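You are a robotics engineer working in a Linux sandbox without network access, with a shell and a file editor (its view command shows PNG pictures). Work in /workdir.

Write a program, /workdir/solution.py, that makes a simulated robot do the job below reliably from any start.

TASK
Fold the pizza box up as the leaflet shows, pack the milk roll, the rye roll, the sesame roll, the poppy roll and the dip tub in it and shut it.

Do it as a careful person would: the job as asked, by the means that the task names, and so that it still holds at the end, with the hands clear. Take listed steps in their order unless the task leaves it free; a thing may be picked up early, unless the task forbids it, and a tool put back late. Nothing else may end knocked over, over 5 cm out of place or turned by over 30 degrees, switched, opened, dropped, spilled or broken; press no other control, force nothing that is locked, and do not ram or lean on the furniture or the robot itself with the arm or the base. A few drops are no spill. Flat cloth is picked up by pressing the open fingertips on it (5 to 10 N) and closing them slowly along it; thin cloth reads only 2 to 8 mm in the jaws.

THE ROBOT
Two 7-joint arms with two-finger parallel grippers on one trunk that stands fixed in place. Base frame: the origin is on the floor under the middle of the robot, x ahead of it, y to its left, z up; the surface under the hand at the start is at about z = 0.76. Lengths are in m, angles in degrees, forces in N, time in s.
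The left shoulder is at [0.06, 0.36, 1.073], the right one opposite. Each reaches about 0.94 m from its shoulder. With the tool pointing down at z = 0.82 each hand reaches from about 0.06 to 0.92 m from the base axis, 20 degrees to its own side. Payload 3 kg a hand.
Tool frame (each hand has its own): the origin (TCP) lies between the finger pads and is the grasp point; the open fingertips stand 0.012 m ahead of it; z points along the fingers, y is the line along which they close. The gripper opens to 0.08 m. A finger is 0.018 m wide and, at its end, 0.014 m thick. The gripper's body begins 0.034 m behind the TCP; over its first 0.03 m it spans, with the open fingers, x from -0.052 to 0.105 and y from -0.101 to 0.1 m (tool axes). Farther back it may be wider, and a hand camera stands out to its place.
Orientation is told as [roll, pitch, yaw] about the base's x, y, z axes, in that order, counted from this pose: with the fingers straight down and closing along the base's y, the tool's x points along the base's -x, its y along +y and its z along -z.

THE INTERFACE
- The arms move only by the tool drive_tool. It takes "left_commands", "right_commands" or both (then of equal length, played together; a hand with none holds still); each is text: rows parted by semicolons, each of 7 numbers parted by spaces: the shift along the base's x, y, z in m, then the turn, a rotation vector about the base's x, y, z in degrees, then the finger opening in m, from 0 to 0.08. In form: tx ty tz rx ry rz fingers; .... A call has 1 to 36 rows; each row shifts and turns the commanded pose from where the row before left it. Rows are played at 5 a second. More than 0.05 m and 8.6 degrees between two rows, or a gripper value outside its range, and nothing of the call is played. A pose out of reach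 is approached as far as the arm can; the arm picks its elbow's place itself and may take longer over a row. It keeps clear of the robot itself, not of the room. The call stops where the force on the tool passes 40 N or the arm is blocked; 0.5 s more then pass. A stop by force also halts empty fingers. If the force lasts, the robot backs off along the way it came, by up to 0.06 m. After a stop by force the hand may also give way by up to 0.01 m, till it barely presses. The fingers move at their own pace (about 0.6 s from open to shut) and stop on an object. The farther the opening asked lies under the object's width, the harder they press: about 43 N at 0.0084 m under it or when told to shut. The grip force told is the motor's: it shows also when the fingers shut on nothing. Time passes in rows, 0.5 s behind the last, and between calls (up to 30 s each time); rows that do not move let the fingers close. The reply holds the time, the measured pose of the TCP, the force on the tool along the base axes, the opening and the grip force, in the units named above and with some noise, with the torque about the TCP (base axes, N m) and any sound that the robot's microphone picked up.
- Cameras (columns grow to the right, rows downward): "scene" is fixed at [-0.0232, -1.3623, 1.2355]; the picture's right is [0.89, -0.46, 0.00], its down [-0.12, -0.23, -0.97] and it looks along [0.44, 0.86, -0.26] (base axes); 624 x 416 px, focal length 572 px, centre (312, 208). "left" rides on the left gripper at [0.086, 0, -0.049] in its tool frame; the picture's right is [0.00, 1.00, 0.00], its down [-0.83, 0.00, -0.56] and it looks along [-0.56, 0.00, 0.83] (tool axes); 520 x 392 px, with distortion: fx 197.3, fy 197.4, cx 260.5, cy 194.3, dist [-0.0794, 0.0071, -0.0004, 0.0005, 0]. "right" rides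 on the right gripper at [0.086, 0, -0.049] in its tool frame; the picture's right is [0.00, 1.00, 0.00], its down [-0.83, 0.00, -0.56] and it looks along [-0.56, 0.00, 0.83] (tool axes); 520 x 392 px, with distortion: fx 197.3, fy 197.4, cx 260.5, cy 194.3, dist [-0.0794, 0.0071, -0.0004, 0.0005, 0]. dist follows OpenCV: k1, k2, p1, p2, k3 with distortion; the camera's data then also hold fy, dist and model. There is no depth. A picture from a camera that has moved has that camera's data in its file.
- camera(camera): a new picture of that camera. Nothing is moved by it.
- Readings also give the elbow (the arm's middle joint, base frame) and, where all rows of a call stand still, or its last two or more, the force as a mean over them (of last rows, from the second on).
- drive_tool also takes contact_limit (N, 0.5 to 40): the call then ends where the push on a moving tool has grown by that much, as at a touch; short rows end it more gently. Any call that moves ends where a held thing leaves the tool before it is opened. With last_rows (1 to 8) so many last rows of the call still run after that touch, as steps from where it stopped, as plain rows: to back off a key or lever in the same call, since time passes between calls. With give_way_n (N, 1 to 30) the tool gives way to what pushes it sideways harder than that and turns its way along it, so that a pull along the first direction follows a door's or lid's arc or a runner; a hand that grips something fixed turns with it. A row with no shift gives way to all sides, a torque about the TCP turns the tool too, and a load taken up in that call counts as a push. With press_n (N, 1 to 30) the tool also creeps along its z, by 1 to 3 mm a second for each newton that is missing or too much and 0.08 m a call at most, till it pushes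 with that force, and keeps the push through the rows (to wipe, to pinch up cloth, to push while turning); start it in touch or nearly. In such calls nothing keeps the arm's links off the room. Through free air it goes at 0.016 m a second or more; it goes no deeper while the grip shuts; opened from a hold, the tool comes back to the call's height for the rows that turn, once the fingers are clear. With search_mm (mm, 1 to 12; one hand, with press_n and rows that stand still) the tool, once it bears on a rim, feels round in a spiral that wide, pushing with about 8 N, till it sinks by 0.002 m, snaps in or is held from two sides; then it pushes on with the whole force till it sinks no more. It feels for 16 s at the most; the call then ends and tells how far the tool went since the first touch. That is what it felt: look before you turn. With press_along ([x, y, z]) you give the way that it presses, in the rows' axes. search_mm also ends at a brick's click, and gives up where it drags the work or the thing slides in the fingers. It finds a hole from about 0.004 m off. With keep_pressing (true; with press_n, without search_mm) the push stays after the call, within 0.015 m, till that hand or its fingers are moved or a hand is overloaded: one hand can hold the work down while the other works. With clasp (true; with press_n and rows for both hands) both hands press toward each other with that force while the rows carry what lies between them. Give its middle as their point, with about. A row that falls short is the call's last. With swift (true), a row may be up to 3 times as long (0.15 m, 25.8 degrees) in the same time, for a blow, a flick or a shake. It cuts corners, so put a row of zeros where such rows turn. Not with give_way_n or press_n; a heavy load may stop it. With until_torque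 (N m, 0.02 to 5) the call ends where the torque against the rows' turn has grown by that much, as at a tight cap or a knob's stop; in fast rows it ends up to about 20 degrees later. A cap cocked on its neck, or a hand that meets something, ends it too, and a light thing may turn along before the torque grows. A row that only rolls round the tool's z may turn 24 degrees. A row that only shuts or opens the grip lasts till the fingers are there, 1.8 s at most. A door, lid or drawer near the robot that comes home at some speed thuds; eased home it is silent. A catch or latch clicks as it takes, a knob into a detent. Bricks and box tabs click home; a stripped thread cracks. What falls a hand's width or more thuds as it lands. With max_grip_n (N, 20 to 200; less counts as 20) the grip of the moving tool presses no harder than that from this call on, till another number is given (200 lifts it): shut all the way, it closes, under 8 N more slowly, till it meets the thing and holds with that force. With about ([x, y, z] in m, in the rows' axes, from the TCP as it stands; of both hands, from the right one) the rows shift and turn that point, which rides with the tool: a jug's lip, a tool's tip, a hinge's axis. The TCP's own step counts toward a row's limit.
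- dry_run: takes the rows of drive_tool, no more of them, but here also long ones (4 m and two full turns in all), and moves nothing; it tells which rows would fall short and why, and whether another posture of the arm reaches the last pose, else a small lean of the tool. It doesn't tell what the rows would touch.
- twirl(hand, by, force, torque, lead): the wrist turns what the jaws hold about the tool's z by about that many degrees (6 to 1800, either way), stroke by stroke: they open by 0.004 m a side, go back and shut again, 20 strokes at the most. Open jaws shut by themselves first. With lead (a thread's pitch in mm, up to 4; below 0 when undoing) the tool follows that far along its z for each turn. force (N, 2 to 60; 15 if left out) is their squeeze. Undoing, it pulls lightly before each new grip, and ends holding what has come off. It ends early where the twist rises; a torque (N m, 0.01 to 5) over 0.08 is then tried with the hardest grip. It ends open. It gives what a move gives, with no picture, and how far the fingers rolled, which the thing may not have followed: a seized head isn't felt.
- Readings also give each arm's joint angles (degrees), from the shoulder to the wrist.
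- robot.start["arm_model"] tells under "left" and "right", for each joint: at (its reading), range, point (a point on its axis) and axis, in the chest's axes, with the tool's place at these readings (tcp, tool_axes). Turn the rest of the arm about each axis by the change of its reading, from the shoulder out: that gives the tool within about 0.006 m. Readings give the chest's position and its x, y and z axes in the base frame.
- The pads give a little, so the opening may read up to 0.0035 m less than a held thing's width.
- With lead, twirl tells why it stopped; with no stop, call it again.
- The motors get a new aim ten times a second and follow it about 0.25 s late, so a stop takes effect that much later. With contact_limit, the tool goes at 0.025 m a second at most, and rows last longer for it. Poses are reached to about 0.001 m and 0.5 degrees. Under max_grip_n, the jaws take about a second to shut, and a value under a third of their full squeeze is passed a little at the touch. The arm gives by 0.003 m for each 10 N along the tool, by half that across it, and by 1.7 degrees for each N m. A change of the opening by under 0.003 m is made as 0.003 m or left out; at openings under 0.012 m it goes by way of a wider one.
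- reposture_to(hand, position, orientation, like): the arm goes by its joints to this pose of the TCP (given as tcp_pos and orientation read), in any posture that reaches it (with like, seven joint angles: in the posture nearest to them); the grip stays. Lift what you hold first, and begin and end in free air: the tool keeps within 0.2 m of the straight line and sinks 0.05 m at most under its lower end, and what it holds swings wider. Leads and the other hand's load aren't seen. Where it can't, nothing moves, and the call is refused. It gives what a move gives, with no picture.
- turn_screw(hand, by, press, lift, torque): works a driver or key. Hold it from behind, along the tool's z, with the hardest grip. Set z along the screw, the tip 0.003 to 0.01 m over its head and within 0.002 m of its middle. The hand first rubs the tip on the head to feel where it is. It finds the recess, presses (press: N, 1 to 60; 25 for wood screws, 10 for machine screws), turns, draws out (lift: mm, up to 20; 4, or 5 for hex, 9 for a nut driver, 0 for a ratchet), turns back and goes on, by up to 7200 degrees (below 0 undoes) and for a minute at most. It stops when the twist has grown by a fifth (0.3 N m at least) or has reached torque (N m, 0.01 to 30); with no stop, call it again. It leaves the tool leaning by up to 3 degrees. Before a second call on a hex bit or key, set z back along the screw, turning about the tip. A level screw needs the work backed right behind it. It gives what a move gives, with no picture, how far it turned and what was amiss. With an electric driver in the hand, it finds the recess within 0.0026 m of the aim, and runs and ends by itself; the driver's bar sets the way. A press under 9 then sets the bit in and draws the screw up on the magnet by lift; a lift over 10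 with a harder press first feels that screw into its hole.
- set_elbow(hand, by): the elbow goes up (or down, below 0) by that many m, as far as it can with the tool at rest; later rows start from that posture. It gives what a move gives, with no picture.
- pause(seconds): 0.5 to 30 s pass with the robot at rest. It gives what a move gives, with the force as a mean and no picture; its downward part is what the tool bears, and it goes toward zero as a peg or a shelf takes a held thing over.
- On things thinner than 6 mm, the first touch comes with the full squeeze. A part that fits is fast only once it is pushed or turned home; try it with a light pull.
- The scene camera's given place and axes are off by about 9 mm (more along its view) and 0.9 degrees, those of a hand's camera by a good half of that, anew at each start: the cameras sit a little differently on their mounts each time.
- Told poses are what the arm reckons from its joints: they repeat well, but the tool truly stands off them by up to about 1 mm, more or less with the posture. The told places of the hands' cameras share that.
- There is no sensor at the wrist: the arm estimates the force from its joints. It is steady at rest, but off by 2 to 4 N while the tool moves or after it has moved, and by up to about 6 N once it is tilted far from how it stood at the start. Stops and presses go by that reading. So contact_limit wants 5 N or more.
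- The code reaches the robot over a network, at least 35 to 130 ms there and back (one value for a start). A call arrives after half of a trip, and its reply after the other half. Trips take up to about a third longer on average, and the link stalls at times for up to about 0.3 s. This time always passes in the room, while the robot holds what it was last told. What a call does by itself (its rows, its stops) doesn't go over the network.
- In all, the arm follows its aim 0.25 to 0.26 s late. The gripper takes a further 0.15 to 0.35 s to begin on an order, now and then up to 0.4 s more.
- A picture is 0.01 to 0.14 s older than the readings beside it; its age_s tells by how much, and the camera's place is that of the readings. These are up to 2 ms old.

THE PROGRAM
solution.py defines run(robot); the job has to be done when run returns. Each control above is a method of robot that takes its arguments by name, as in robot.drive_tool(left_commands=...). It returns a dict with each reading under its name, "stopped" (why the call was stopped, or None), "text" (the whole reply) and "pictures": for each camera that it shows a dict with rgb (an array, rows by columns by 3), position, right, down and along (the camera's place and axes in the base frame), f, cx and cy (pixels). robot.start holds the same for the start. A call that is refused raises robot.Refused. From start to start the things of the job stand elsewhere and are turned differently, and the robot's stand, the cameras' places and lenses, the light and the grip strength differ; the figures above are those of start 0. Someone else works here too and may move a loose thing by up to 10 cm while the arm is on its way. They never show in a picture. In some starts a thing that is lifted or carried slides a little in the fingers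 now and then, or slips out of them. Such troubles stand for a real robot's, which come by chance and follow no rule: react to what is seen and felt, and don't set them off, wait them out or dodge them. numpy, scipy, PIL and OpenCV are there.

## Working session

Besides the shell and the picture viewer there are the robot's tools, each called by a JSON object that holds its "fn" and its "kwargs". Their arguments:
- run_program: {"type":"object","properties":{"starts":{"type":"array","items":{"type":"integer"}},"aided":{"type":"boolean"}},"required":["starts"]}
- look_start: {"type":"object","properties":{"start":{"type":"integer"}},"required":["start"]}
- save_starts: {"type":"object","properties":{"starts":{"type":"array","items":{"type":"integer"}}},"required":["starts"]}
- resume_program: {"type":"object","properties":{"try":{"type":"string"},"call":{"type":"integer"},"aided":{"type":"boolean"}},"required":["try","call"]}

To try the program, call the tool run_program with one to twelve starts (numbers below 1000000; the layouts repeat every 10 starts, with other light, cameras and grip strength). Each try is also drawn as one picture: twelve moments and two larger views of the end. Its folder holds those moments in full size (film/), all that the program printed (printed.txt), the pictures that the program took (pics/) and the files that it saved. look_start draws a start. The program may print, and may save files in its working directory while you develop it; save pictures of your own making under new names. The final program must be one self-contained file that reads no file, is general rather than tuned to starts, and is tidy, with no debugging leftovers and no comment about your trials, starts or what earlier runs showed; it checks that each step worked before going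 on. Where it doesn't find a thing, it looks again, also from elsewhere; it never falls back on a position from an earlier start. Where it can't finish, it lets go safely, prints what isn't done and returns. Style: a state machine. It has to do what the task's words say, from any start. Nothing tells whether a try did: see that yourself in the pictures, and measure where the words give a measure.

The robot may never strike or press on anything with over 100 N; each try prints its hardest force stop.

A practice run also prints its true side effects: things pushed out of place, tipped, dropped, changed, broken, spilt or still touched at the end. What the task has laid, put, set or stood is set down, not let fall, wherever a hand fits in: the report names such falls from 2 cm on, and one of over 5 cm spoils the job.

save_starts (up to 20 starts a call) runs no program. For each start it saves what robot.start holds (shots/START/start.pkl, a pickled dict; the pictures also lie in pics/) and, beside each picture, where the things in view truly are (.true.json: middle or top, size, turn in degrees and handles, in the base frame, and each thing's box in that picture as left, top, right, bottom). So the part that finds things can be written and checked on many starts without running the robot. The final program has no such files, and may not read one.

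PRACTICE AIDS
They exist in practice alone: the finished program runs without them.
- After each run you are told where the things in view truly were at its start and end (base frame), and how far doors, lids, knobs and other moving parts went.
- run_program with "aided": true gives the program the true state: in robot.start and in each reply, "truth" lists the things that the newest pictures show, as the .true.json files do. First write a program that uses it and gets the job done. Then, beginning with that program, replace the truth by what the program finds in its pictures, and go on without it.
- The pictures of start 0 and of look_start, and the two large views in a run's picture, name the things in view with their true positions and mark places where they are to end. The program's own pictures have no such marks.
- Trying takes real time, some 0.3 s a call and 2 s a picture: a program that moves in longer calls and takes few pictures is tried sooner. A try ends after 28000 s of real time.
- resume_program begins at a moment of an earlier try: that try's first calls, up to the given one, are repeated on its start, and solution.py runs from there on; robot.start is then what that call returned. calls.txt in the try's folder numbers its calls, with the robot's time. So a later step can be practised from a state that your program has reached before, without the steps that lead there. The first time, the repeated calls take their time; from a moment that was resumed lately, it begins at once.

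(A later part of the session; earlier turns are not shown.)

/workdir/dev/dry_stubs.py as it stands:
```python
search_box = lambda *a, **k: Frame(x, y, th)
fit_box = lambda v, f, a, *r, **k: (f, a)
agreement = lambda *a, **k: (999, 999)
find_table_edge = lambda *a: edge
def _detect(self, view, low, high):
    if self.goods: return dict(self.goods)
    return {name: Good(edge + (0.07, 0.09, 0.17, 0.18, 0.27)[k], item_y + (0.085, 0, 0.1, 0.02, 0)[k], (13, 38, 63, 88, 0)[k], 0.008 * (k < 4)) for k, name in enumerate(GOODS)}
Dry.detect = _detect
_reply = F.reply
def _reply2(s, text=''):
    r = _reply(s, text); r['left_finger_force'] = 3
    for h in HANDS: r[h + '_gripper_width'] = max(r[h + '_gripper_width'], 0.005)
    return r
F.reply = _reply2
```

```bash
cd /workdir; cat fin/c_see.py
```

```text
# ---------------------------------------------------------------- seeing

def robot_spheres(readings):
    """Spheres (x, y, z, radius) that cover both hands and forearms."""
    spheres = []
    for hand in HANDS:
        tcp, half = vec(*readings[hand + '_tcp_pos']), readings[hand + '_gripper_width'] / 2
        axes = Rotation.from_euler('xyz', readings[hand + '_orientation'], degrees=True).as_matrix() @ TOOL_DOWN
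        parts = [((0, y, -0.062), 0.036) for y in np.linspace(-0.085, 0.085, 9)]
        parts += [((0, side * (half + y), z), r) for side in (-1, 1)
                  for y, z, r in ((0.006, 0.004, 0.017), (0.009, -0.01, 0.018), (0.013, -0.026, 0.021))]
        parts += [((0, 0, z), 0.055) for z in (-0.11, -0.15, -0.2)] + [((0.088, 0, -0.062), 0.03)]
        spheres += [(*(tcp + axes @ at), radius) for at, radius in parts]
        wrist, elbow = tcp - 0.21 * axes[:, 2], vec(*readings[hand + '_elbow'])
        spheres += [(*(wrist + share * (elbow - wrist)), 0.085) for share in np.linspace(0.15, 1, 7)]
    return np.array(spheres)


def tints(rgb):
    """Warmth (red over blue), redness (red over green) and lightness, as logarithms."""
    red, green, blue = np.moveaxis(np.log(rgb), -1, 0)
    return np.stack([red - blue, red - green, red], -1)


class View:
    """A hand camera's picture, with the table's colour as white. `mount` corrects the camera's told place."""

    def __init__(self, hand, picture, spheres, mount, table_edge):
        self.hand, self.picture, self.mount, self.table_edge = hand, picture, mount, table_edge
        self.told = np.array([picture['right'], picture['down'], picture['along']], float)
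        self.rgb = picture['rgb'].astype(np.float32) + 4
        self.spheres = spheres[np.linalg.norm(spheres[:, :3] - picture['position'], axis=1) > spheres[:, 3] + 0.01]
        top = self.rgb[:len(self.rgb) * 2 // 3].reshape(-1, 3)
        self.rgb /= np.median(top[top[:, 2] >= np.percentile(top[:, 2], 88)], 0)

    def eye(self, mount=None):
        mount = self.mount if mount is None else mount
        return self.picture['position'] + mount[:3] @ self.told, Rotation.from_rotvec(mount[3:]).as_matrix().T @ self.told

    def project(self, points, mount=None):
        place, axes = self.eye(mount)
        seen, lens = (points - place) @ axes.T, self.picture
        x, y = (seen[..., i] / np.maximum(seen[..., 2], 1e-3) for i in (0, 1))
        k1, k2, p1, p2, k3 = lens.get('dist', (0, 0, 0, 0, 0))
        r2 = np.minimum(x * x + y * y, 4.0)
        gain = 1 + r2 * (k1 + r2 * (k2 + r2 * k3))
        x, y = (x * gain + 2 * p1 * x * y + p2 * (r2 + 2 * x * x) * (r2 < 4),
                y * gain + 2 * p2 * x * y + p1 * (r2 + 2 * y * y) * (r2 < 4))
        return np.stack([lens['f'] * x + lens['cx'], lens.get('fy', lens['f']) * y + lens['cy']], -1)

    def shows(self, points, margin=6):
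        """Whether the points lie in the picture and are not hidden by the robot."""
        place, axes = self.eye()
        pixels, (rows, columns) = self.project(points), self.rgb.shape[:2]
        inside = (pixels > margin).all(-1) & (pixels < vec(columns, rows) - margin).all(-1)
        rays, centres = unit(points - place), self.spheres[:, :3] - place
        along = rays @ centres.T
        hidden = (along > 0) & ((centres ** 2).sum(1) - along ** 2 < self.spheres[:, 3] ** 2)
        return inside & (rays @ axes[2] > 0.4) & ~hidden.any(-1)

    def has_table_behind(self, points):
        """Only there can card be told from what lies behind it: the floor has nearly its colour."""
        place = self.eye()[0]
        behind = place + (points - place) * (place[2] - TABLE_Z) / np.maximum(place[2] - points[:, 2:], 1e-3)
        return (behind[:, 0] > self.table_edge + 0.008) & (np.linalg.norm(behind - points, axis=1) < 0.4)

    @staticmethod
    def sample(image, pixels):
        flat = pixels.reshape(-1, pixels.shape[-2], 2).astype(np.float32)
        values = cv2.remap(image, flat[..., 0], flat[..., 1], cv2.INTER_LINEAR, borderMode=cv2.BORDER_REPLICATE)
        return values.reshape(pixels.shape[:-1] + image.shape[2:])


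def silhouette(view, frame, angles):
    """The edge samples that outline the box in a view: their numbers, places and outward directions (box frame)."""
    panels, eye = fold(angles), frame.local(view.eye()[0])
    points = edge_points(panels)
    flat = np.vstack([np.outer(rows[:, 2], panels[name].u) + np.outer(rows[:, 3], panels[name].v)
                      for name, rows in EDGES.items()])
    normals = np.array([panels[name].n for name in EDGES])[EDGE_OWNERS]
    out = unit(np.cross(points - eye, np.cross(flat, normals)))
    out *= np.where((out * flat).sum(1) < 0, -1, 1)[:, None]
    lips = out * (CARD / 2 * np.abs((out * normals).sum(1)))[:, None]
    free = view.shows(frame.world(points)) & view.has_table_behind(frame.world(points))
    for step in (0.0008, 0.005):
        for panel in panels.values():
            free &= ~panel.crosses(eye, points + lips + step * out)
    return np.flatnonzero(free), lips[free], out[free], points[free]


def find_edges(view, frame, angles, reach):
    """Where card meets table near the box's outline: sample numbers, lips, pixels, normals, and which were found."""
    numbers, lips, out, points = silhouette(view, frame, angles)
    if not len(numbers):
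        return numbers, lips, np.zeros((0, 2)), np.zeros((0, 2)), np.zeros(0, bool)
    along = np.cross(out, unit(points - frame.local(view.eye()[0])))
    pixels = view.project(frame.world(points + lips))
    tangents = unit(view.project(frame.world(points + lips + 0.001 * along)) - pixels)
    normals = tangents[:, ::-1] * (1, -1)
    normals *= np.sign(((view.project(frame.world(points + lips + 0.001 * out)) - pixels) * normals).sum(1))[:, None]
    steps = np.arange(-reach - 3, reach + 3.1, 0.5)
    line = pixels[:, None] + steps[:, None] * normals[:, None]
    rgb = np.mean([view.sample(view.rgb, line + side * tangents[:, None]) for side in (-1.2, 0, 1.2)], 0)
    card = rgb[..., 0] - rgb[..., 2]
    inner = sum(card[:, i:i - 12] for i in range(4)) / 4
    outer = sum(card[:, i:len(steps) - 12 + i] for i in range(9, 13)) / 4
    drop = np.where((outer < 0.55 * inner) & (tints(rgb)[:, 2:-10, 0] > 0.3), inner - outer, 0)
    best, each = np.argmax(drop * (1 - 0.3 * np.abs(steps[6:-6]) / reach), 1), np.arange(len(numbers))
    high, low = inner[each, best], outer[each, best]
    window = card[each[:, None], best[:, None] + np.arange(13)]
    share = np.clip((window - low[:, None]) / np.maximum(high - low, 0.01)[:, None], 0, 1)
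    offset = steps[best] + 0.5 * (share.sum(1) - 0.5)
    return numbers, lips, pixels + offset[:, None] * normals, normals, drop[each, best] > 0.08


def fit_box(views, frame, angles, creases=(), calibrate=(), reaches=(9, 5, 3)):
    """Fits the box's place and these creases (and the cameras' mounts) to the outline in the views."""
    mounts = {view.hand: view.mount for view in views if view.hand in calibrate}
    prior = np.concatenate([[frame.x, frame.y, frame.angle], [angles.get(name, 0.0) for name in creases], *mounts.values()])
    spread = np.concatenate([[0.02, 0.02, 8], [15] * len(creases), *[[0.005] * 3 + [0.01] * 3] * len(mounts)])

    def unpack(z):
        values = prior + spread * z
        return (Frame(*values[:3]), {**angles, **dict(zip(creases, values[3:]))},
                dict(zip(mounts, values[3 + len(creases):].reshape(-1, 6))))

    def misfit(z):
        place, bends, trial = unpack(z)
        points = edge_points(fold(bends))
        errors = [((view.project(place.world(points[numbers] + lips), trial.get(view.hand)) - pixels) * normals).sum(1)[found]
                  for view, (numbers, lips, pixels, normals, found) in zip(views, edges)]
        return np.concatenate([*errors, z])

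    z = np.zeros(len(prior))
    for reach in reaches:
        edges = [find_edges(view, *unpack(z)[:2], reach) for view in views]
        z = least_squares(misfit, z, loss='cauchy', f_scale=reach / 5, max_nfev=20).x
        for hand, mount in unpack(z)[2].items():
            mounts[hand][:] = mount
    return unpack(z)[:2]


def agreement(views, frame, angles, names=EDGES):
    """How many outline samples of these panels the views confirm, and how many they could."""
    wanted = [i for i, name in enumerate(EDGES) if name in names]
    confirmed = total = 0
    for view in views:
        numbers, lips, pixels, _, found = find_edges(view, frame, angles, 3)
        expected = view.project(frame.world(edge_points(fold(angles))[numbers] + lips))
        mine = np.isin(EDGE_OWNERS[numbers], wanted)
        confirmed += (mine & found & (np.linalg.norm(pixels - expected, axis=1) < 2)).sum()
        total += mine.sum()
    return confirmed, total


def agrees(views, frame, angles, share, names=EDGES):
    confirmed, total = agreement(views, frame, angles, names)
    return confirmed >= share * total - 4


def measure_box(views, frame, angles, creases):
    """Fits the box, and sweeps each of these creases in case it stands far from where it should."""
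    fitted, bends = fit_box(views, frame, angles, creases)
    angles = dict(angles)

    def merit(name, angle):
        confirmed, total = agreement(views, fitted, {**bends, name: angle})
        return confirmed - 0.3 * total

    for name in creases:
        best = max(np.arange(-36, 125, 4), key=lambda angle: merit(name, angle))
        if merit(name, best) > merit(name, bends[name]) + 8:
            angles[name] = best
            fitted, bends = fit_box(views, fitted, angles, creases)
    return fitted, bends


def search_box(views, frame, angles, shift, swing):
    """The place within `shift` and `swing` of a frame where the box's outline parts card from table best."""
    grid = np.arange(-shift, shift + 1e-6, 0.012)
    places = np.stack(np.meshgrid(frame.x + grid, frame.y + grid, [TABLE_Z]), -1).reshape(-1, 1, 3).astype(np.float32)
    turns = frame.angle + np.arange(-swing, swing + 1e-6, 4.0)
    scores = np.zeros((len(turns), len(places)))
    for view in views:
        bright = view.rgb[..., 0] > 0.45 * np.percentile(view.rgb[..., 0], 80)
        warm = tints(view.rgb)[..., 0] > 0.3
        colour = cv2.GaussianBlur(bright * np.where(warm, 1, -1).astype(np.float32), (0, 0), 2)
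        colour[[0, -1]], colour[:, [0, -1]] = 0, 0
        if any(angles.values()):
            _, _, out, points = silhouette(view, frame, angles)
        else:
            points, out = flat_outline()
        keep = slice(0, None, max(1, len(points) // 60))
        for i, angle in enumerate(turns if len(points) else ()):
            inner, outer = (view.sample(colour, view.project(places + (points + step * out)[keep] @ turn((0, 0, 1), angle).T))
                            for step in (-0.012, 0.012))
            scores[i] += np.minimum(inner, -outer).sum(1)
    i, k = np.unravel_index(scores.argmax(), scores.shape)
    return Frame(float(places[k, 0, 0]), float(places[k, 0, 1]), wrap(turns[i]))


def flat_outline():
    panels = fold({})
    points = edge_points(panels)
    out = np.vstack([np.outer(rows[:, 2], panels[name].u) + np.outer(rows[:, 3], panels[name].v) for name, rows in EDGES.items()])
    free = ~np.any([panel.covers(points + 0.012 * out) for panel in panels.values()], 0)
    return points[free], out[free]


def find_table_edge(views, box):
    """The x of the table's near edge: the step from dark floor to bright top."""
    xs, found = np.arange(0.2, box.x, 0.001), []
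    for view in views:
        for y in box.y + np.arange(-0.35, 0.2, 0.02):
            points = np.column_stack([xs, np.full((len(xs), 2), (y, TABLE_Z))])
            blue, shown = view.sample(view.rgb, view.project(points))[:, 2], view.shows(points)
            rise = (blue[12:] - blue[:-12]) * (blue[12:] > 2.2 * blue[:-12]) * shown[12:] * shown[:-12]
            i = rise.argmax()
            if rise[i] > 0.35:
                found.append(xs[i + np.argmax(blue[i:] > blue[i] + rise[i] / 2)])
    if len(found) < 10 or np.median(np.abs(found - np.median(found))) > 0.005:
        raise Failed("the table's edge is not seen")
    return float(np.median(found))


TUB = 'dip tub'
ROLLS = {'milk roll': (0.66, 0.17, -0.1), 'rye roll': (0.95, 0.4, -0.7),
         'sesame roll': (1.04, 0.36, -0.28), 'poppy roll': (0.96, 0.27, -0.23)}
GOODS = (*ROLLS, TUB)
BOARD, PIXEL = 0.008, 0.002


class Good(Frame):
    """Where a roll or the tub lies, and the height of what it lies on."""

    def __init__(self, x, y, angle, floor):
        super().__init__(x, y, angle)
        self.floor = floor


def circle(radius, height=0.0, count=36):
    turns = np.arange(count) * 360 / count
    return np.column_stack([radius * cos(turns), radius * sin(turns), np.full(count, height)])


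def cushion():
    """Points on a roll: a flattened ball, squarish from above."""
    round_, up = np.meshgrid(np.arange(0, 360, 6), np.arange(-80, 81, 10))
    wide, tall = ((np.abs(cos(angle)) ** power + np.abs(sin(angle)) ** power) ** (-1 / power)
                  for angle, power in ((round_, 3.3), (up, 2.7)))
    radius = 0.0253 * wide * tall * cos(up)
    return np.stack([radius * cos(round_), radius * sin(round_), 0.012 + 0.0138 * tall * sin(up)], -1).reshape(-1, 3)


class Sorter:
    """Finds the goods in a view. A roll is warmer than all that lies round it; the tub has a white label in a red rim."""

    def __init__(self, view):
        self.view, self.eye = view, view.eye()[0]
        self.tint = cv2.GaussianBlur(tints(view.rgb), (0, 0), 0.8)
        self.warm = cv2.medianBlur(self.tint[..., 0] + 0.25 * self.tint[..., 2], 5)
        self.pale = -self.tint[..., 1]

    def colour(self, points):
        return np.median(self.view.sample(self.tint, self.view.project(points)[None])[0], 0)

    def fit(self, is_tub, good):
        """The place near a guess where the outline of a roll or of the tub's label follows an edge best, and how well."""
        view, eye = self.view, self.eye
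        level, surface = (self.pale, circle(0.0212, 0.0256, 60)) if is_tub else (self.warm, cushion())
        ray = good.world((0, 0, good.floor + 0.015)) - eye
        pixel, across = np.linalg.norm(ray) / view.picture['f'], unit(np.cross(ray, (1, 0, 0)))
        out = circle(1, count=48)[:, :2] @ np.array([across, np.cross(unit(ray), across)])
        for step, swings in ((0.0018, np.arange(0, 90, 15)), (0.0005, np.arange(-12, 13, 4))):
            grid, gap, fits = step * np.arange(-4, 5), max(step, 1.4 * pixel), []
            shifts = np.stack(np.meshgrid(grid, grid, [0]), -1).reshape(-1, 1, 3)
            for angle in good.angle + swings:
                points = Frame(good.x, good.y, angle).world(surface + (0, 0, good.floor))
                rim = points[((points - eye) @ out.T / ((points - eye) @ ray)[:, None]).argmax(0)]
                inner, outer = (view.sample(level, view.project(rim + shifts + side * gap * out)) for side in (-1, 1))
                drops = (inner - outer)[:, view.shows(rim, 2)]
                scores = np.tanh(drops / 0.25).sum(1)
                i = scores.argmax()
                fits.append((scores[i], np.tanh(drops[i] / 0.06).sum() / len(out),
                             Good(*(good.origin + shifts[i, 0])[:2], angle, good.floor)))
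            _, quality, good = max(fits, key=lambda fit: fit[0])
        return good, quality

    def find(self, is_tub, low, high, box):
        """The rolls, or the tubs, between two corners, each with its colour."""
        view = self.view
        axes = (np.arange(a - 0.036, b + 0.036, PIXEL) for a, b in zip(low, high))
        points = np.stack(np.meshgrid(*axes, TABLE_Z + 0.024), -1)[:, :, 0]
        plan = view.sample(self.pale if is_tub else self.warm, view.project(points))
        inner, outer = (0.012, 0.024) if is_tub else (0.018, 0.036)
        merit = np.tanh((np.percentile(around(plan, inner), 25, 0) - around(plan, outer)) / 0.1).mean(0)
        merit *= around(view.shows(points, 2).astype(np.float32), 0.024).mean(0) > 0.8
        merit *= (points[..., :2] >= low).all(-1) & (points[..., :2] <= high).all(-1) & (unit(self.eye - points)[..., 2] > 0.55)
        merit = cv2.GaussianBlur(merit, (0, 0), 0.7) + 0.01 * cv2.distanceTransform(np.uint8(merit > 0.8), cv2.DIST_L2, 3)
        while merit.max() > 0.8:
            point = points.reshape(-1, 3)[merit.argmax()]
            merit[np.linalg.norm(points - point, axis=-1) < 0.036] = 0
            in_box = box is not None and (np.abs(box.local(point)[:2]) < (HALF_X, HALF_Y)).all()
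            floor = CARD if in_box else BOARD if self.colour(point + circle(0.036, -0.008))[0] > 0.3 else 0.0
            good, quality = self.fit(is_tub, Good(*point[:2], 0, floor))
            if quality > 0.6:
                yield good, self.colour(good.world(np.vstack([circle(r, floor + 0.022) for r in (0.006, 0.012, 0.017)])))

    def goods(self, low, high, box, known):
        """The goods between two corners by name. Rolls are told apart by their colour and by where they were last seen."""
        rolls = list(self.find(False, low, high, box))
        costs = np.zeros((len(ROLLS), len(rolls)))
        for i, (name, colour) in enumerate(ROLLS.items()):
            for k, (roll, seen) in enumerate(rolls):
                misfit = np.linalg.norm((seen - colour) / (0.1, 0.04, 0.2))
                stayed = name in known and np.linalg.norm(known[name].origin - roll.origin) < 0.02
                escaped = name in known and known[name].floor == CARD != roll.floor
                costs[i, k] = 0 if escaped else min(0, misfit - 4 - 3 * stayed)
        found = {GOODS[i]: rolls[k][0] for i, k in zip(*linear_sum_assignment(costs)) if costs[i, k] < 0}
        found.update([(TUB, tub) for tub, seen in self.find(True, low, high, box) if seen[0] < 0.4][:1])
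        return found


def around(plan, radius):
    """For each pixel of a plan, its values on a circle round it."""
    shifts = (np.float32([[1, 0, x], [0, 1, y]]) for x, y, _ in circle(radius / PIXEL, count=18))
    return np.array([cv2.warpAffine(plan, shift, plan.shape[1::-1]) for shift in shifts])
```

```bash
cd /workdir; cat dev/dry.py; ls dev tmp | head -150; cat cat.py
```

```text
"""Kinematic dry run of the job on the layouts."""
import sys, glob, io, contextlib; sys.path.insert(0, '/workdir/dev')
import fake, kin, pickle
exec(''.join(open(f).read() for f in sorted(glob.glob('/workdir/fin/*.py'))))
LAY = [(.604,-.255,2,.4,.03),(.627,-.153,-15,.4,.11),(.549,-.22,23,.35,.085),(.608,-.288,9,.4,.062),(.563,-.32,16,.4,-.012),(.717,-.247,4,.5,.09),(.552,-.187,-30,.35,.14),(.586,-.151,9.3,.4,.129),(.614,-.148,5,.4,.132),(.676,-.15,15,.5,.117)]
class V:
    rgb = None
    def sample(s, *a): return np.ones((1, 11, 3))
    def project(s, p): return np.zeros((11, 2))
class Dry(Job):
    def view(self, hand): return V()
    def locate(self, views): pass
    def calibrate(self, hand, views): self.mounts[hand][0] = 1e-9
class F(fake.Fake):
    def reply(s, text=''): return fake.Fake.reply(s, 'click')
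exec(open('/workdir/dev/dry_stubs.py').read())
import os
exec(os.environ.get('SET', ''))
for i in map(int, sys.argv[1]):
    x, y, th, edge, item_y = LAY[i]; s = pickle.load(open(f'/workdir/shots/{i}/start.pkl', 'rb'))
    r = F(edge, {h: s[h + '_joint angles'] for h in HANDS}); r.trace = os.environ.get('TRACE', ''); r.verbose = len(sys.argv) > 2; job = Dry(r); state = job.survey; print('== layout', i)
    while state:
        name = state.__name__; state = state(); o = io.StringIO()
        with contextlib.redirect_stdout(o): r.report(name)
        if len(sys.argv) > 2 or not o.getvalue().strip().endswith('|'): print(o.getvalue().strip())
    print('time', r.t)
dev:
dry.py
dry_stubs.py
e1.py
e2.py
e3.py
e4.py
e5.py
e6.py
e7.py
e8.py
fake.py
harness.py
kin.py
lib0.py
lib1.py
model.py
old_steps3.txt
old_steps4.txt
r1.py
r2.py
steps1.py
steps2.py
steps3.py
steps4.py
tl.py

tmp:
a.png
a.txt
b.png
b.txt
c.png
d1.txt
d2.txt
ed.py
fin_0430
ft.py
g0.py
g1.py
g2.py
g3.py
g4.py
g5.py
g6.py
gv.py
k0.py
k1.py
leaf.png
newgoods.py
o.txt
ped.png
ped2.png
sw.py
t1.py
t2.py
t3.py
t4.py
t5.py
v.png
v1.py
v2.py
v3.py
v4.py
v5.py
v6.py
v8.py
v9.py
vt.py
x1.py
x2.py
x3.py
x5.py
x6.py
import sys,glob,cv2,numpy as np
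# cat.py RUN name[:x0,y0,x1,y1] ... -> tmp/v.png
d=sorted(glob.glob('/workdir/runs/%s*'%sys.argv[1]))[-1]; ims=[]
for a in sys.argv[2:]:
    n,*c=a.split(':'); f=(glob.glob(d+'/pics/'+n+'*.png')+glob.glob(d+'/'+n+'*.png'))[0]; im=cv2.imread(f)
    if c: x0,y0,x1,y1=map(int,c[0].split(',')); im=im[y0:y1,x0:x1]
    ims.append(cv2.resize(im,None,fx=392/im.shape[0],fy=392/im.shape[0],interpolation=cv2.INTER_CUBIC)[:392])
rows=[np.hstack(ims[i:i+3]) for i in range(0,len(ims),3)]; W=max(r.shape[1] for r in rows)
cv2.imwrite('/workdir/tmp/v.png',np.vstack([np.pad(r,((0,0),(0,W-r.shape[1]),(0,0))) for r in rows]))
```

```bash
cd /workdir; cat runs/056_start9/log.txt; ls runs/056_start9 | head -30; cat runs/056_start4/log.txt | head -40
```

```text
@0 survey
   look 14 (0.676 -0.150 15.2) err -0.2 -0.4 0.3 1090/1107 | 
@14 survey_goods
   see 16 None False 5
@17 place_blank
   look 23 (0.646 -0.149 2.3) err -0.5 -0.2 -0.0 203/205 | 
@23 place_blank
   look 29 (0.546 -0.153 1.1) err -0.4 -0.5 -0.0 137/137 | 
@29 place_blank
@29 start_far_side
   look 32 (0.546 -0.153 1.2) err -0.0 0.4 -0.1 80/80 | 
   look 38 (0.546 -0.153 1.1) err -1.1 0.2 0.2 397/403 | 
   look 55 (0.573 -0.153 -1.1) err -0.4 -0.1 -0.1 184/193 | sf 25/? bw 2/4
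@55 near_side
   look 78 (0.576 -0.152 -2.0) err -0.3 1.1 0.0 185/196 | sn 88/? sf 25/? bw 0/1
@78 far_side
   look 99 (0.575 -0.154 -2.8) err 1.6 -0.2 0.0 103/107 | sn 88/89 sf 92/90
@99 back_ears
   look 110 (0.577 -0.149 -0.2) err 1.4 0.1 -0.0 245/265 | sn 88/? sf 92/?
   look 124 (0.578 -0.151 -0.7) err 1.0 1.3 -0.0 97/101 | sn 88/86 sf 85/84 efB 87/86 enB 87/86
@124 front_ears
   look 135 (0.547 -0.150 0.0) err 0.2 0.1 -0.0 220/231 | sn 88/? sf 91/?
   look 149 (0.549 -0.149 0.0) err 1.0 0.1 -0.4 65/70 | sn 88/? sf 87/? efF 87/88 enF 87/86
@149 square_sides
   look 159 (0.549 -0.150 -0.8) err 0.0 0.3 0.1 193/198 | sn 90/? sf 91/?
@159 front_wall
   look 172 (0.552 -0.149 -1.7) err -0.6 1.2 0.2 87/88 | fw 41/?
@172 inner_wall
   ! 176 inner_wall stopped in row 15 (left hand): the held thing left the tool; the commanded pose is now the
   ! 177 inner_wall stopped in row 2 (left hand): the held thing left the tool; the commanded pose is now the 
@179 lock_tabs
   look 199 (0.552 -0.147 -1.7) err 0.5 0.6 0.0 212/212 | 
@199 back_wall
   look 207 (0.649 -0.150 -89.9) err 0.0 0.4 -0.0 129/129 | 
@214 flap
   peek 215 enter [0. 0.] -0.1 bw 25 lid -2 wn 8 [2. 3. 1.] [-2. -0.  0.]
@222 wings
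   ! 233 wings stopped in row 33 (right hand): the force on the tool passed its limit at 40 N (the readin
wings: stopped in row 33 (right hand): the force on the tool passed its limit at 40 N (the readings are from after the stop)
   look 242 (0.617 -0.141 -93.9) err -0.2 0.6 0.3 239/262 | bw 27/29
@242 wings
wings: the left hand does not hold the card
   look 262 (0.617 -0.145 -88.9) err -0.1 0.8 0.2 249/258 | bw 27/26
@262 wings
@279 square_wings
   peek 280 enter [-7.  7.] 3.9 bw 26 lid 4 flap 49 wn 37 wf 43 [ 0.  2. -2.] [4. 2. 3.]
@286 turn_back
   peek 287 enter [-6. 10.] -0.0 bw 23 lid 3 flap 49 wn 93 wf 92 [-0.  2. -3.] [2. 2. 1.]
   look 292 (0.625 -0.144 -90.0) err -0.5 0.7 0.5 265/277 | 
   look 303 (0.615 -0.120 0.0) err -0.1 0.3 -0.2 285/323 | bw 24/? flap 54/49 wn 98/93 wf 93/92
@303 find_good
@304 grasp
   see 306 milk roll [0. 1.] yaw -2 floor 0.008/0.008 
   see 309 milk roll [2. 1.] yaw 6 floor 0.008/0.008 
   feel 0.0496 0.0496 0.3 False
   - 315 grasp stopped in row 2 (left hand): the held thing left the tool; the commanded pose is now the 
   feel 0.0465 0.0465 0.7 False
   feel 0.0434 0.0434 1.5 True
@323 stow
   peek 325 lifted [-4.  1. 10.] 1 0.0431 1.0
   peek 327 carried [-5.  0. 10.] 1 0.0431 0.8
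@329 grasp
   see 331 milk roll [1. 0.] yaw 1 floor 0.003/0.003 lies [5. 0.] tilt 0
@331 find_good
@332 grasp
   see 334 rye roll [0. 1.] yaw -1 floor 0.008/0.008 
   see 337 rye roll [0. 1.] yaw 3 floor 0.008/0.008 
   - 339 grasp stopped in row 4 (left hand): the held thing left the tool; the commanded pose is now the 
   feel 0.0496 0.0502 4.7 True
@343 stow
   peek 345 lifted [ 1.  1. 10.] 0 0.0502 4.6
   peek 347 carried [ 2. -0. 10.] 0 0.0502 4.3
@349 grasp
   see 351 rye roll [-0. -0.] yaw -1 floor 0.003/0.003 lies [1. 2.] tilt 0
@351 find_good
@352 grasp
   see 354 sesame roll [-1.  0.] yaw 1 floor 0.008/0.008 
   see 357 sesame roll [-0.  2.] yaw -3 floor 0.008/0.008 
   feel 0.0496 0.0499 0.1 False
   - 363 grasp stopped in row 4 (left hand): the held thing left the tool; the commanded pose is now the 
   feel 0.0465 0.0465 1.5 True
@367 stow
   peek 369 lifted [-2.  0. 10.] 1 0.0462 0.7
   peek 371 carried [-2.  1. 10.] 1 0.0462 1.3
@373 grasp
   see 375 sesame roll [1. 0.] yaw -2 floor 0.003/0.003 lies [2. 1.] tilt 0
@375 find_good
@376 grasp
   see 378 poppy roll [-0.  2.] yaw -2 floor 0.008/0.008 
   see 381 poppy roll [-0.  1.] yaw -6 floor 0.008/0.008 
   feel 0.0496 0.0499 0.0 False
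   - 387 grasp stopped in row 4 (left hand): the held thing left the tool; the commanded pose is now the 
   feel 0.0465 0.0465 1.5 True
@391 stow
   peek 393 lifted [-0.  0. 29.] 0 0.0459 0.0
   peek 395 carried [186.  80.  71.] 0 0.0459 0.1
@397 grasp
   moved poppy roll [ 81. 185.] 0.008 hand z 0.125
   see 399 poppy roll None 
@399 find_good
   see 402 poppy roll None 
   see 404 poppy roll [-0.  0.] yaw -4 floor 0.008/0.008 
@404 grasp
   see 406 poppy roll [-0.  0.] yaw -1 floor 0.008/0.008 
   see 409 poppy roll [-0.  0.] yaw -5 floor 0.008/0.008 
   feel 0.0496 0.0499 0.1 False
   - 415 grasp stopped in row 4 (left hand): the held thing left the tool; the commanded pose is now the 
   feel 0.0465 0.0462 0.9 True
@419 stow
   peek 421 lifted [1. 1. 9.] 0 0.0462 1.2
   peek 423 carried [0. 1. 9.] 0 0.0462 1.2
@425 grasp
   see 427 poppy roll [ 1. -0.] yaw 3 floor 0.003/0.003 lies [1. 1.] tilt 0
@427 find_good
@428 grasp
   see 430 dip tub [0. 0.] yaw 4 floor 0.000/0.000 
   see 433 dip tub [-0.  0.] yaw 4 floor 0.000/0.000 
   feel 0.0496 0.0515 16.4 True
@438 stow
   peek 440 lifted [-0. -0. 10.] 0 0.0515 16.9
   peek 442 carried [-0. -1. 10.] 0 0.0515 16.8
@444 grasp
   see 446 dip tub [ 1. -0.] yaw -6 floor 0.003/0.003 lies [-0. -0.] tilt 0
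@446 find_good
@446 raise_lid
   look 451 (0.615 -0.120 0.0) err 0.1 0.6 -0.3 279/325 | bw 21/? lid 4/3 flap 51/49
@458 tuck_flap
   peek 461 65 [6. 0.] 0.1 bw 90 lid 66 flap 49 wn 93 wf 92 [ 1.  2. -1.] [4. 1. 7.]
   peek 464 flap in [ 6. -0.] 0.0 bw 86 lid 75 flap 79 wn 93 [0. 5. 4.] [ 4. -2.  3.]
   peek 467 78 [ 6. -2.] 0.0 bw 87 lid 88 flap 46 wn 92 [1. 9. 5.] [ 4. -4.  5.]
   peek 473 out [5. 0.] 0.2 bw 90 lid 82 flap 43 wn 92 wf 91 [ 1.  2. -2.] [5. 1. 2.]
@474 tuck_flap
   peek 477 65 [5. 1.] 0.0 bw 89 lid 70 flap 43 wn 92 wf 91 [ 1.  0. -1.] [4. 2. 1.]
   peek 480 flap in [ 6. -0.] 0.2 bw 86 lid 75 flap 79 wn 92 [1. 8. 0.] [ 3. -1.  1.]
   peek 483 78 [ 6. -2.] 0.0 bw 87 lid 88 flap 44 wn 91 [2. 8. 3.] [ 4. -3.  6.]
   peek 489 out [5. 0.] 0.2 bw 90 lid 82 flap 41 wn 91 wf 90 [ 0.  1. -2.] [3. 1. 4.]
@490 tuck_flap
   peek 493 65 [5. 1.] 0.2 bw 88 lid 71 flap 41 wn 91 wf 90 [ 0.  1. -1.] [4. 0. 3.]
   peek 496 flap in [ 6. -0.] 0.2 bw 86 lid 76 flap 78 wn 91 [2. 5. 0.] [ 4. -5.  3.]
   peek 499 78 [ 6. -1.] 0.0 bw 87 lid 88 flap 45 wn 91 [ 1. 10.  6.] [ 3. -5.  6.]
   peek 505 out [5. 0.] 0.2 bw 88 lid 83 flap 42 wn 91 wf 90 [-0.  2. -3.] [5. 2. 5.]
@506 tuck_flap
   peek 509 65 [5. 2.] 0.4 bw 87 lid 72 flap 42 wn 91 wf 90 [ 3. -0. -2.] [ 4. -0.  1.]
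   peek 512 flap in [ 6. -0.] 0.2 bw 86 lid 75 flap 78 wn 91 [1. 9. 2.] [ 3. -4.  2.]
   peek 515 78 [ 6. -2.] 0.0 bw 87 lid 88 flap 43 wn 91 [3. 6. 3.] [ 2. -5.  6.]
   peek 521 out [5. 0.] 0.3 bw 88 lid 84 flap 42 wn 91 wf 90 [-1.  1. -1.] [5. 2. 4.]
@522 tuck_flap
   peek 525 65 [5. 1.] 0.2 bw 86 lid 72 flap 42 wn 91 wf 90 [ 2.  0. -2.] [5. 2. 3.]
   peek 528 flap in [6. 1.] 0.2 bw 86 lid 75 flap 80 wn 91 [1. 8. 1.] [ 4. -2.  3.]
   peek 531 78 [ 6. -1.] 0.0 bw 87 lid 89 flap 38 wn 91 [2. 7. 4.] [ 4. -3.  5.]
   peek 537 out [5. 0.] 0.3 bw 88 lid 84 flap 42 wn 91 wf 90 [ 1.  2. -2.] [3. 1. 4.]
@538 tuck_flap
   peek 541 65 [5. 2.] 0.1 bw 85 lid 73 flap 42 wn 91 wf 90 [ 2.  3. -1.] [3. 1. 3.]
   peek 544 flap in [6. 1.] 0.2 bw 86 lid 75 flap 79 wn 91 [1. 6. 1.] [ 3. -2.  2.]
   peek 547 78 [ 6. -1.] 0.0 bw 87 lid 88 flap 44 wn 91 [1. 7. 5.] [ 4. -3.  6.]
   peek 553 out [6. 1.] 0.0 bw 88 lid 84 flap 41 wn 91 wf 90 [-0.  2. -3.] [ 5. -1.  3.]
Not done: shutting the box
calls.txt
film
film.png
goods016.pkl
goods306.pkl
goods309.pkl
goods325.pkl
goods327.pkl
goods331.pkl
goods334.pkl
goods337.pkl
goods345.pkl
goods347.pkl
goods351.pkl
goods354.pkl
goods357.pkl
goods369.pkl
goods371.pkl
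goods375.pkl
goods378.pkl
goods381.pkl
goods393.pkl
goods395.pkl
goods399.pkl
goods402.pkl
goods404.pkl
goods406.pkl
goods409.pkl
goods421.pkl
goods423.pkl
@0 survey
   look 14 (0.563 -0.320 15.8) err 1.1 0.5 -0.2 1075/1105 | 
@14 survey_goods
   see 16 None False 5
@17 place_blank
   look 23 (0.534 -0.319 2.3) err 0.3 0.8 -0.0 202/202 | 
@23 place_blank
   look 29 (0.448 -0.324 1.8) err 0.5 0.2 -0.4 138/138 | 
@29 place_blank
@29 start_far_side
   look 32 (0.448 -0.324 1.8) err 0.9 0.8 -0.5 82/82 | 
   look 38 (0.448 -0.324 1.9) err -0.9 -0.5 -0.1 393/399 | 
   ! 47 left hand out of reach, approached as far as the arm can: row 4 (row 4: the arm would meet the other arm; short by 0.003 m and 0.0 degrees)
start_far_side: out of reach
   ! 48 left hand out of reach, approached as far as the arm can: row 4 (row 4: the arm would meet the other arm; short by 0.035 m and 0.0 degrees)
place_blank: out of reach
   ! 49 left hand out of reach, approached as far as the arm can: row 4 (row 4: the arm would meet the other arm; short by 0.035 m and 0.0 degrees)
place_blank: out of reach
   ! 50 left hand out of reach, approached as far as the arm can: row 4 (row 4: the arm would meet the other arm; short by 0.035 m and 0.0 degrees)
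place_blank: out of reach
   ! 51 left hand out of reach, approached as far as the arm can: row 4 (row 4: the arm would meet the other arm; short by 0.035 m and 0.0 degrees)
place_blank: out of reach
   ! 52 left hand out of reach, approached as far as the arm can: row 4 (row 4: the arm would meet the other arm; short by 0.035 m and 0.0 degrees)
place_blank: out of reach
   ! 53 left hand out of reach, approached as far as the arm can: row 4 (row 4: the arm would meet the other arm; short by 0.035 m and 0.0 degrees)
place_blank: out of reach
   ! 54 left hand out of reach, approached as far as the arm can: row 4 (row 4: the arm would meet the other arm; short by 0.035 m and 0.0 degrees)
place_blank: out of reach
   ! 55 left hand out of reach, approached as far as the arm can: row 4 (row 4: the arm would meet the other arm; short by 0.035 m and 0.0 degrees)
place_blank: out of reach
   ! 56 left hand out of reach, approached as far as the arm can: row 4 (row 4: the arm would meet the other arm; short by 0.035 m and 0.0 degrees)
place_blank: out of reach
   ! 57 left hand out of reach, approached as far as the arm can: row 4 (row 4: the arm would meet the other arm; short by 0.035 m and 0.0 degrees)
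letting go: out of reach
Not done: folding the box, packing the milk roll, packing the rye roll, packing the sesame roll, packing the poppy roll, packing the dip tub, shutting the box
```

```bash
cd /workdir; ls runs/056_start9 | grep -v pkl; tail -20 runs/056_start9/printed.txt | cut -c1-300; sed -n 305,330p runs/056_start9/calls.txt | cut -c1-260; sed -n 222,245p runs/056_start9/calls.txt | cut -c1-200; grep -h feel runs/056_start[06]/log.txt; ls runs
```

```text
calls.txt
film
film.png
log.txt
pics
printed.txt
solution.py
   ! 176 inner_wall stopped in row 15 (left hand): the held thing left the tool; the commanded pose is now the
   ! 177 inner_wall stopped in row 2 (left hand): the held thing left the tool; the commanded pose is now the 
   ! 233 wings stopped in row 33 (right hand): the force on the tool passed its limit at 40 N (the readin
wings: stopped in row 33 (right hand): the force on the tool passed its limit at 40 N (the readings are from after the stop)
wings: the left hand does not hold the card
   moved poppy roll [ 81. 185.] 0.008 hand z 0.125
Not done: shutting the box
305 648.1 s drive_tool
306 648.1 s camera
307 651.2 s drive_tool
308 652.2 s drive_tool
309 652.2 s camera
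310 653.6 s drive_tool
311 655.2 s drive_tool
312 656.3 s pause
313 657.3 s pause
314 658.4 s pause
315 659.4 s drive_tool
316 660.4 s drive_tool
317 661.4 s pause
318 662.5 s pause
319 663.5 s pause
320 665.1 s drive_tool
321 666.2 s pause
322 667.2 s pause
323 668.3 s pause
324 669.2 s drive_tool
325 669.3 s camera
326 673.3 s drive_tool
327 673.3 s camera
328 675.1 s drive_tool
329 677.6 s drive_tool
330 680.8 s drive_tool
222 439.2 s drive_tool
223 441.4 s drive_tool
224 443.5 s drive_tool
225 445.1 s drive_tool
226 448.6 s reposture_to
227 450.9 s drive_tool
228 452.1 s drive_tool
229 454.4 s drive_tool
230 456.6 s drive_tool
231 463.8 s drive_tool
232 467.8 s drive_tool
233 475.1 s drive_tool
234 476.9 s drive_tool
235 477.7 s drive_tool
236 479.6 s drive_tool
237 480.4 s drive_tool
238 484.8 s drive_tool
239 487.2 s reposture_to
240 490.7 s reposture_to
241 490.8 s camera
242 490.8 s camera
243 493.7 s drive_tool
244 496.4 s reposture_to
245 497.8 s drive_tool
   feel 0.0496 0.0497 0.2 False
   feel 0.0465 0.0469 0.7 False
   feel 0.0434 0.0434 3.0 True
   feel 0.0496 0.0514 6.1 True
   feel 0.0496 0.05 0.0 False
   feel 0.0465 0.0465 2.6 True
   feel 0.0496 0.05 0.0 False
   feel 0.0465 0.0462 1.9 True
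   feel 0.0496 0.05 0.0 False
   feel 0.0465 0.0462 0.9 True
   feel 0.0496 0.0518 16.8 True
   feel 0.0496 0.0499 0.0 False
   feel 0.0465 0.0463 1.2 True
   feel 0.0496 0.0514 6.0 True
   feel 0.0496 0.0499 0.0 False
   feel 0.0465 0.0466 2.3 True
   feel 0.0496 0.0499 0.1 False
   feel 0.0465 0.0463 1.6 True
   feel 0.0496 0.0499 0.0 False
   feel 0.0465 0.0463 1.1 True
   feel 0.0496 0.0516 21.1 True
002_start6
003_start6
004_start6
005_start0
006_start7
007_start7
008_start7
009_start7
010_start7
011_start7
012_start7
013_start7
014_start7
015_start7
016_start7
017_start7
018_start7
019_start6
020_start6
021_start7
022_start7
023_start7
024_start7
025_start7
026_start7
027_start7
028_start7
029_start7
030_start7
031_start7
032_start7
033_start7
034_start7
035_start7
036_start7
037_start7
038_start7
039_start7
040_start7
041_start7
042_start7
043_start7
044_start7
045_start7
046_start6
047_start3
048_start3
049_start3
050_start3
051_start0
051_start1
051_start2
051_start5
052_start3
053_start3
054_start3
055_start0
056_start0
056_start4
056_start6
056_start9
057_start6
058_start6
059_start6
060_start6
061_start6
062_start6
063_start6
064_start6
065_start6
066_start6
067_start6
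068_start6
```

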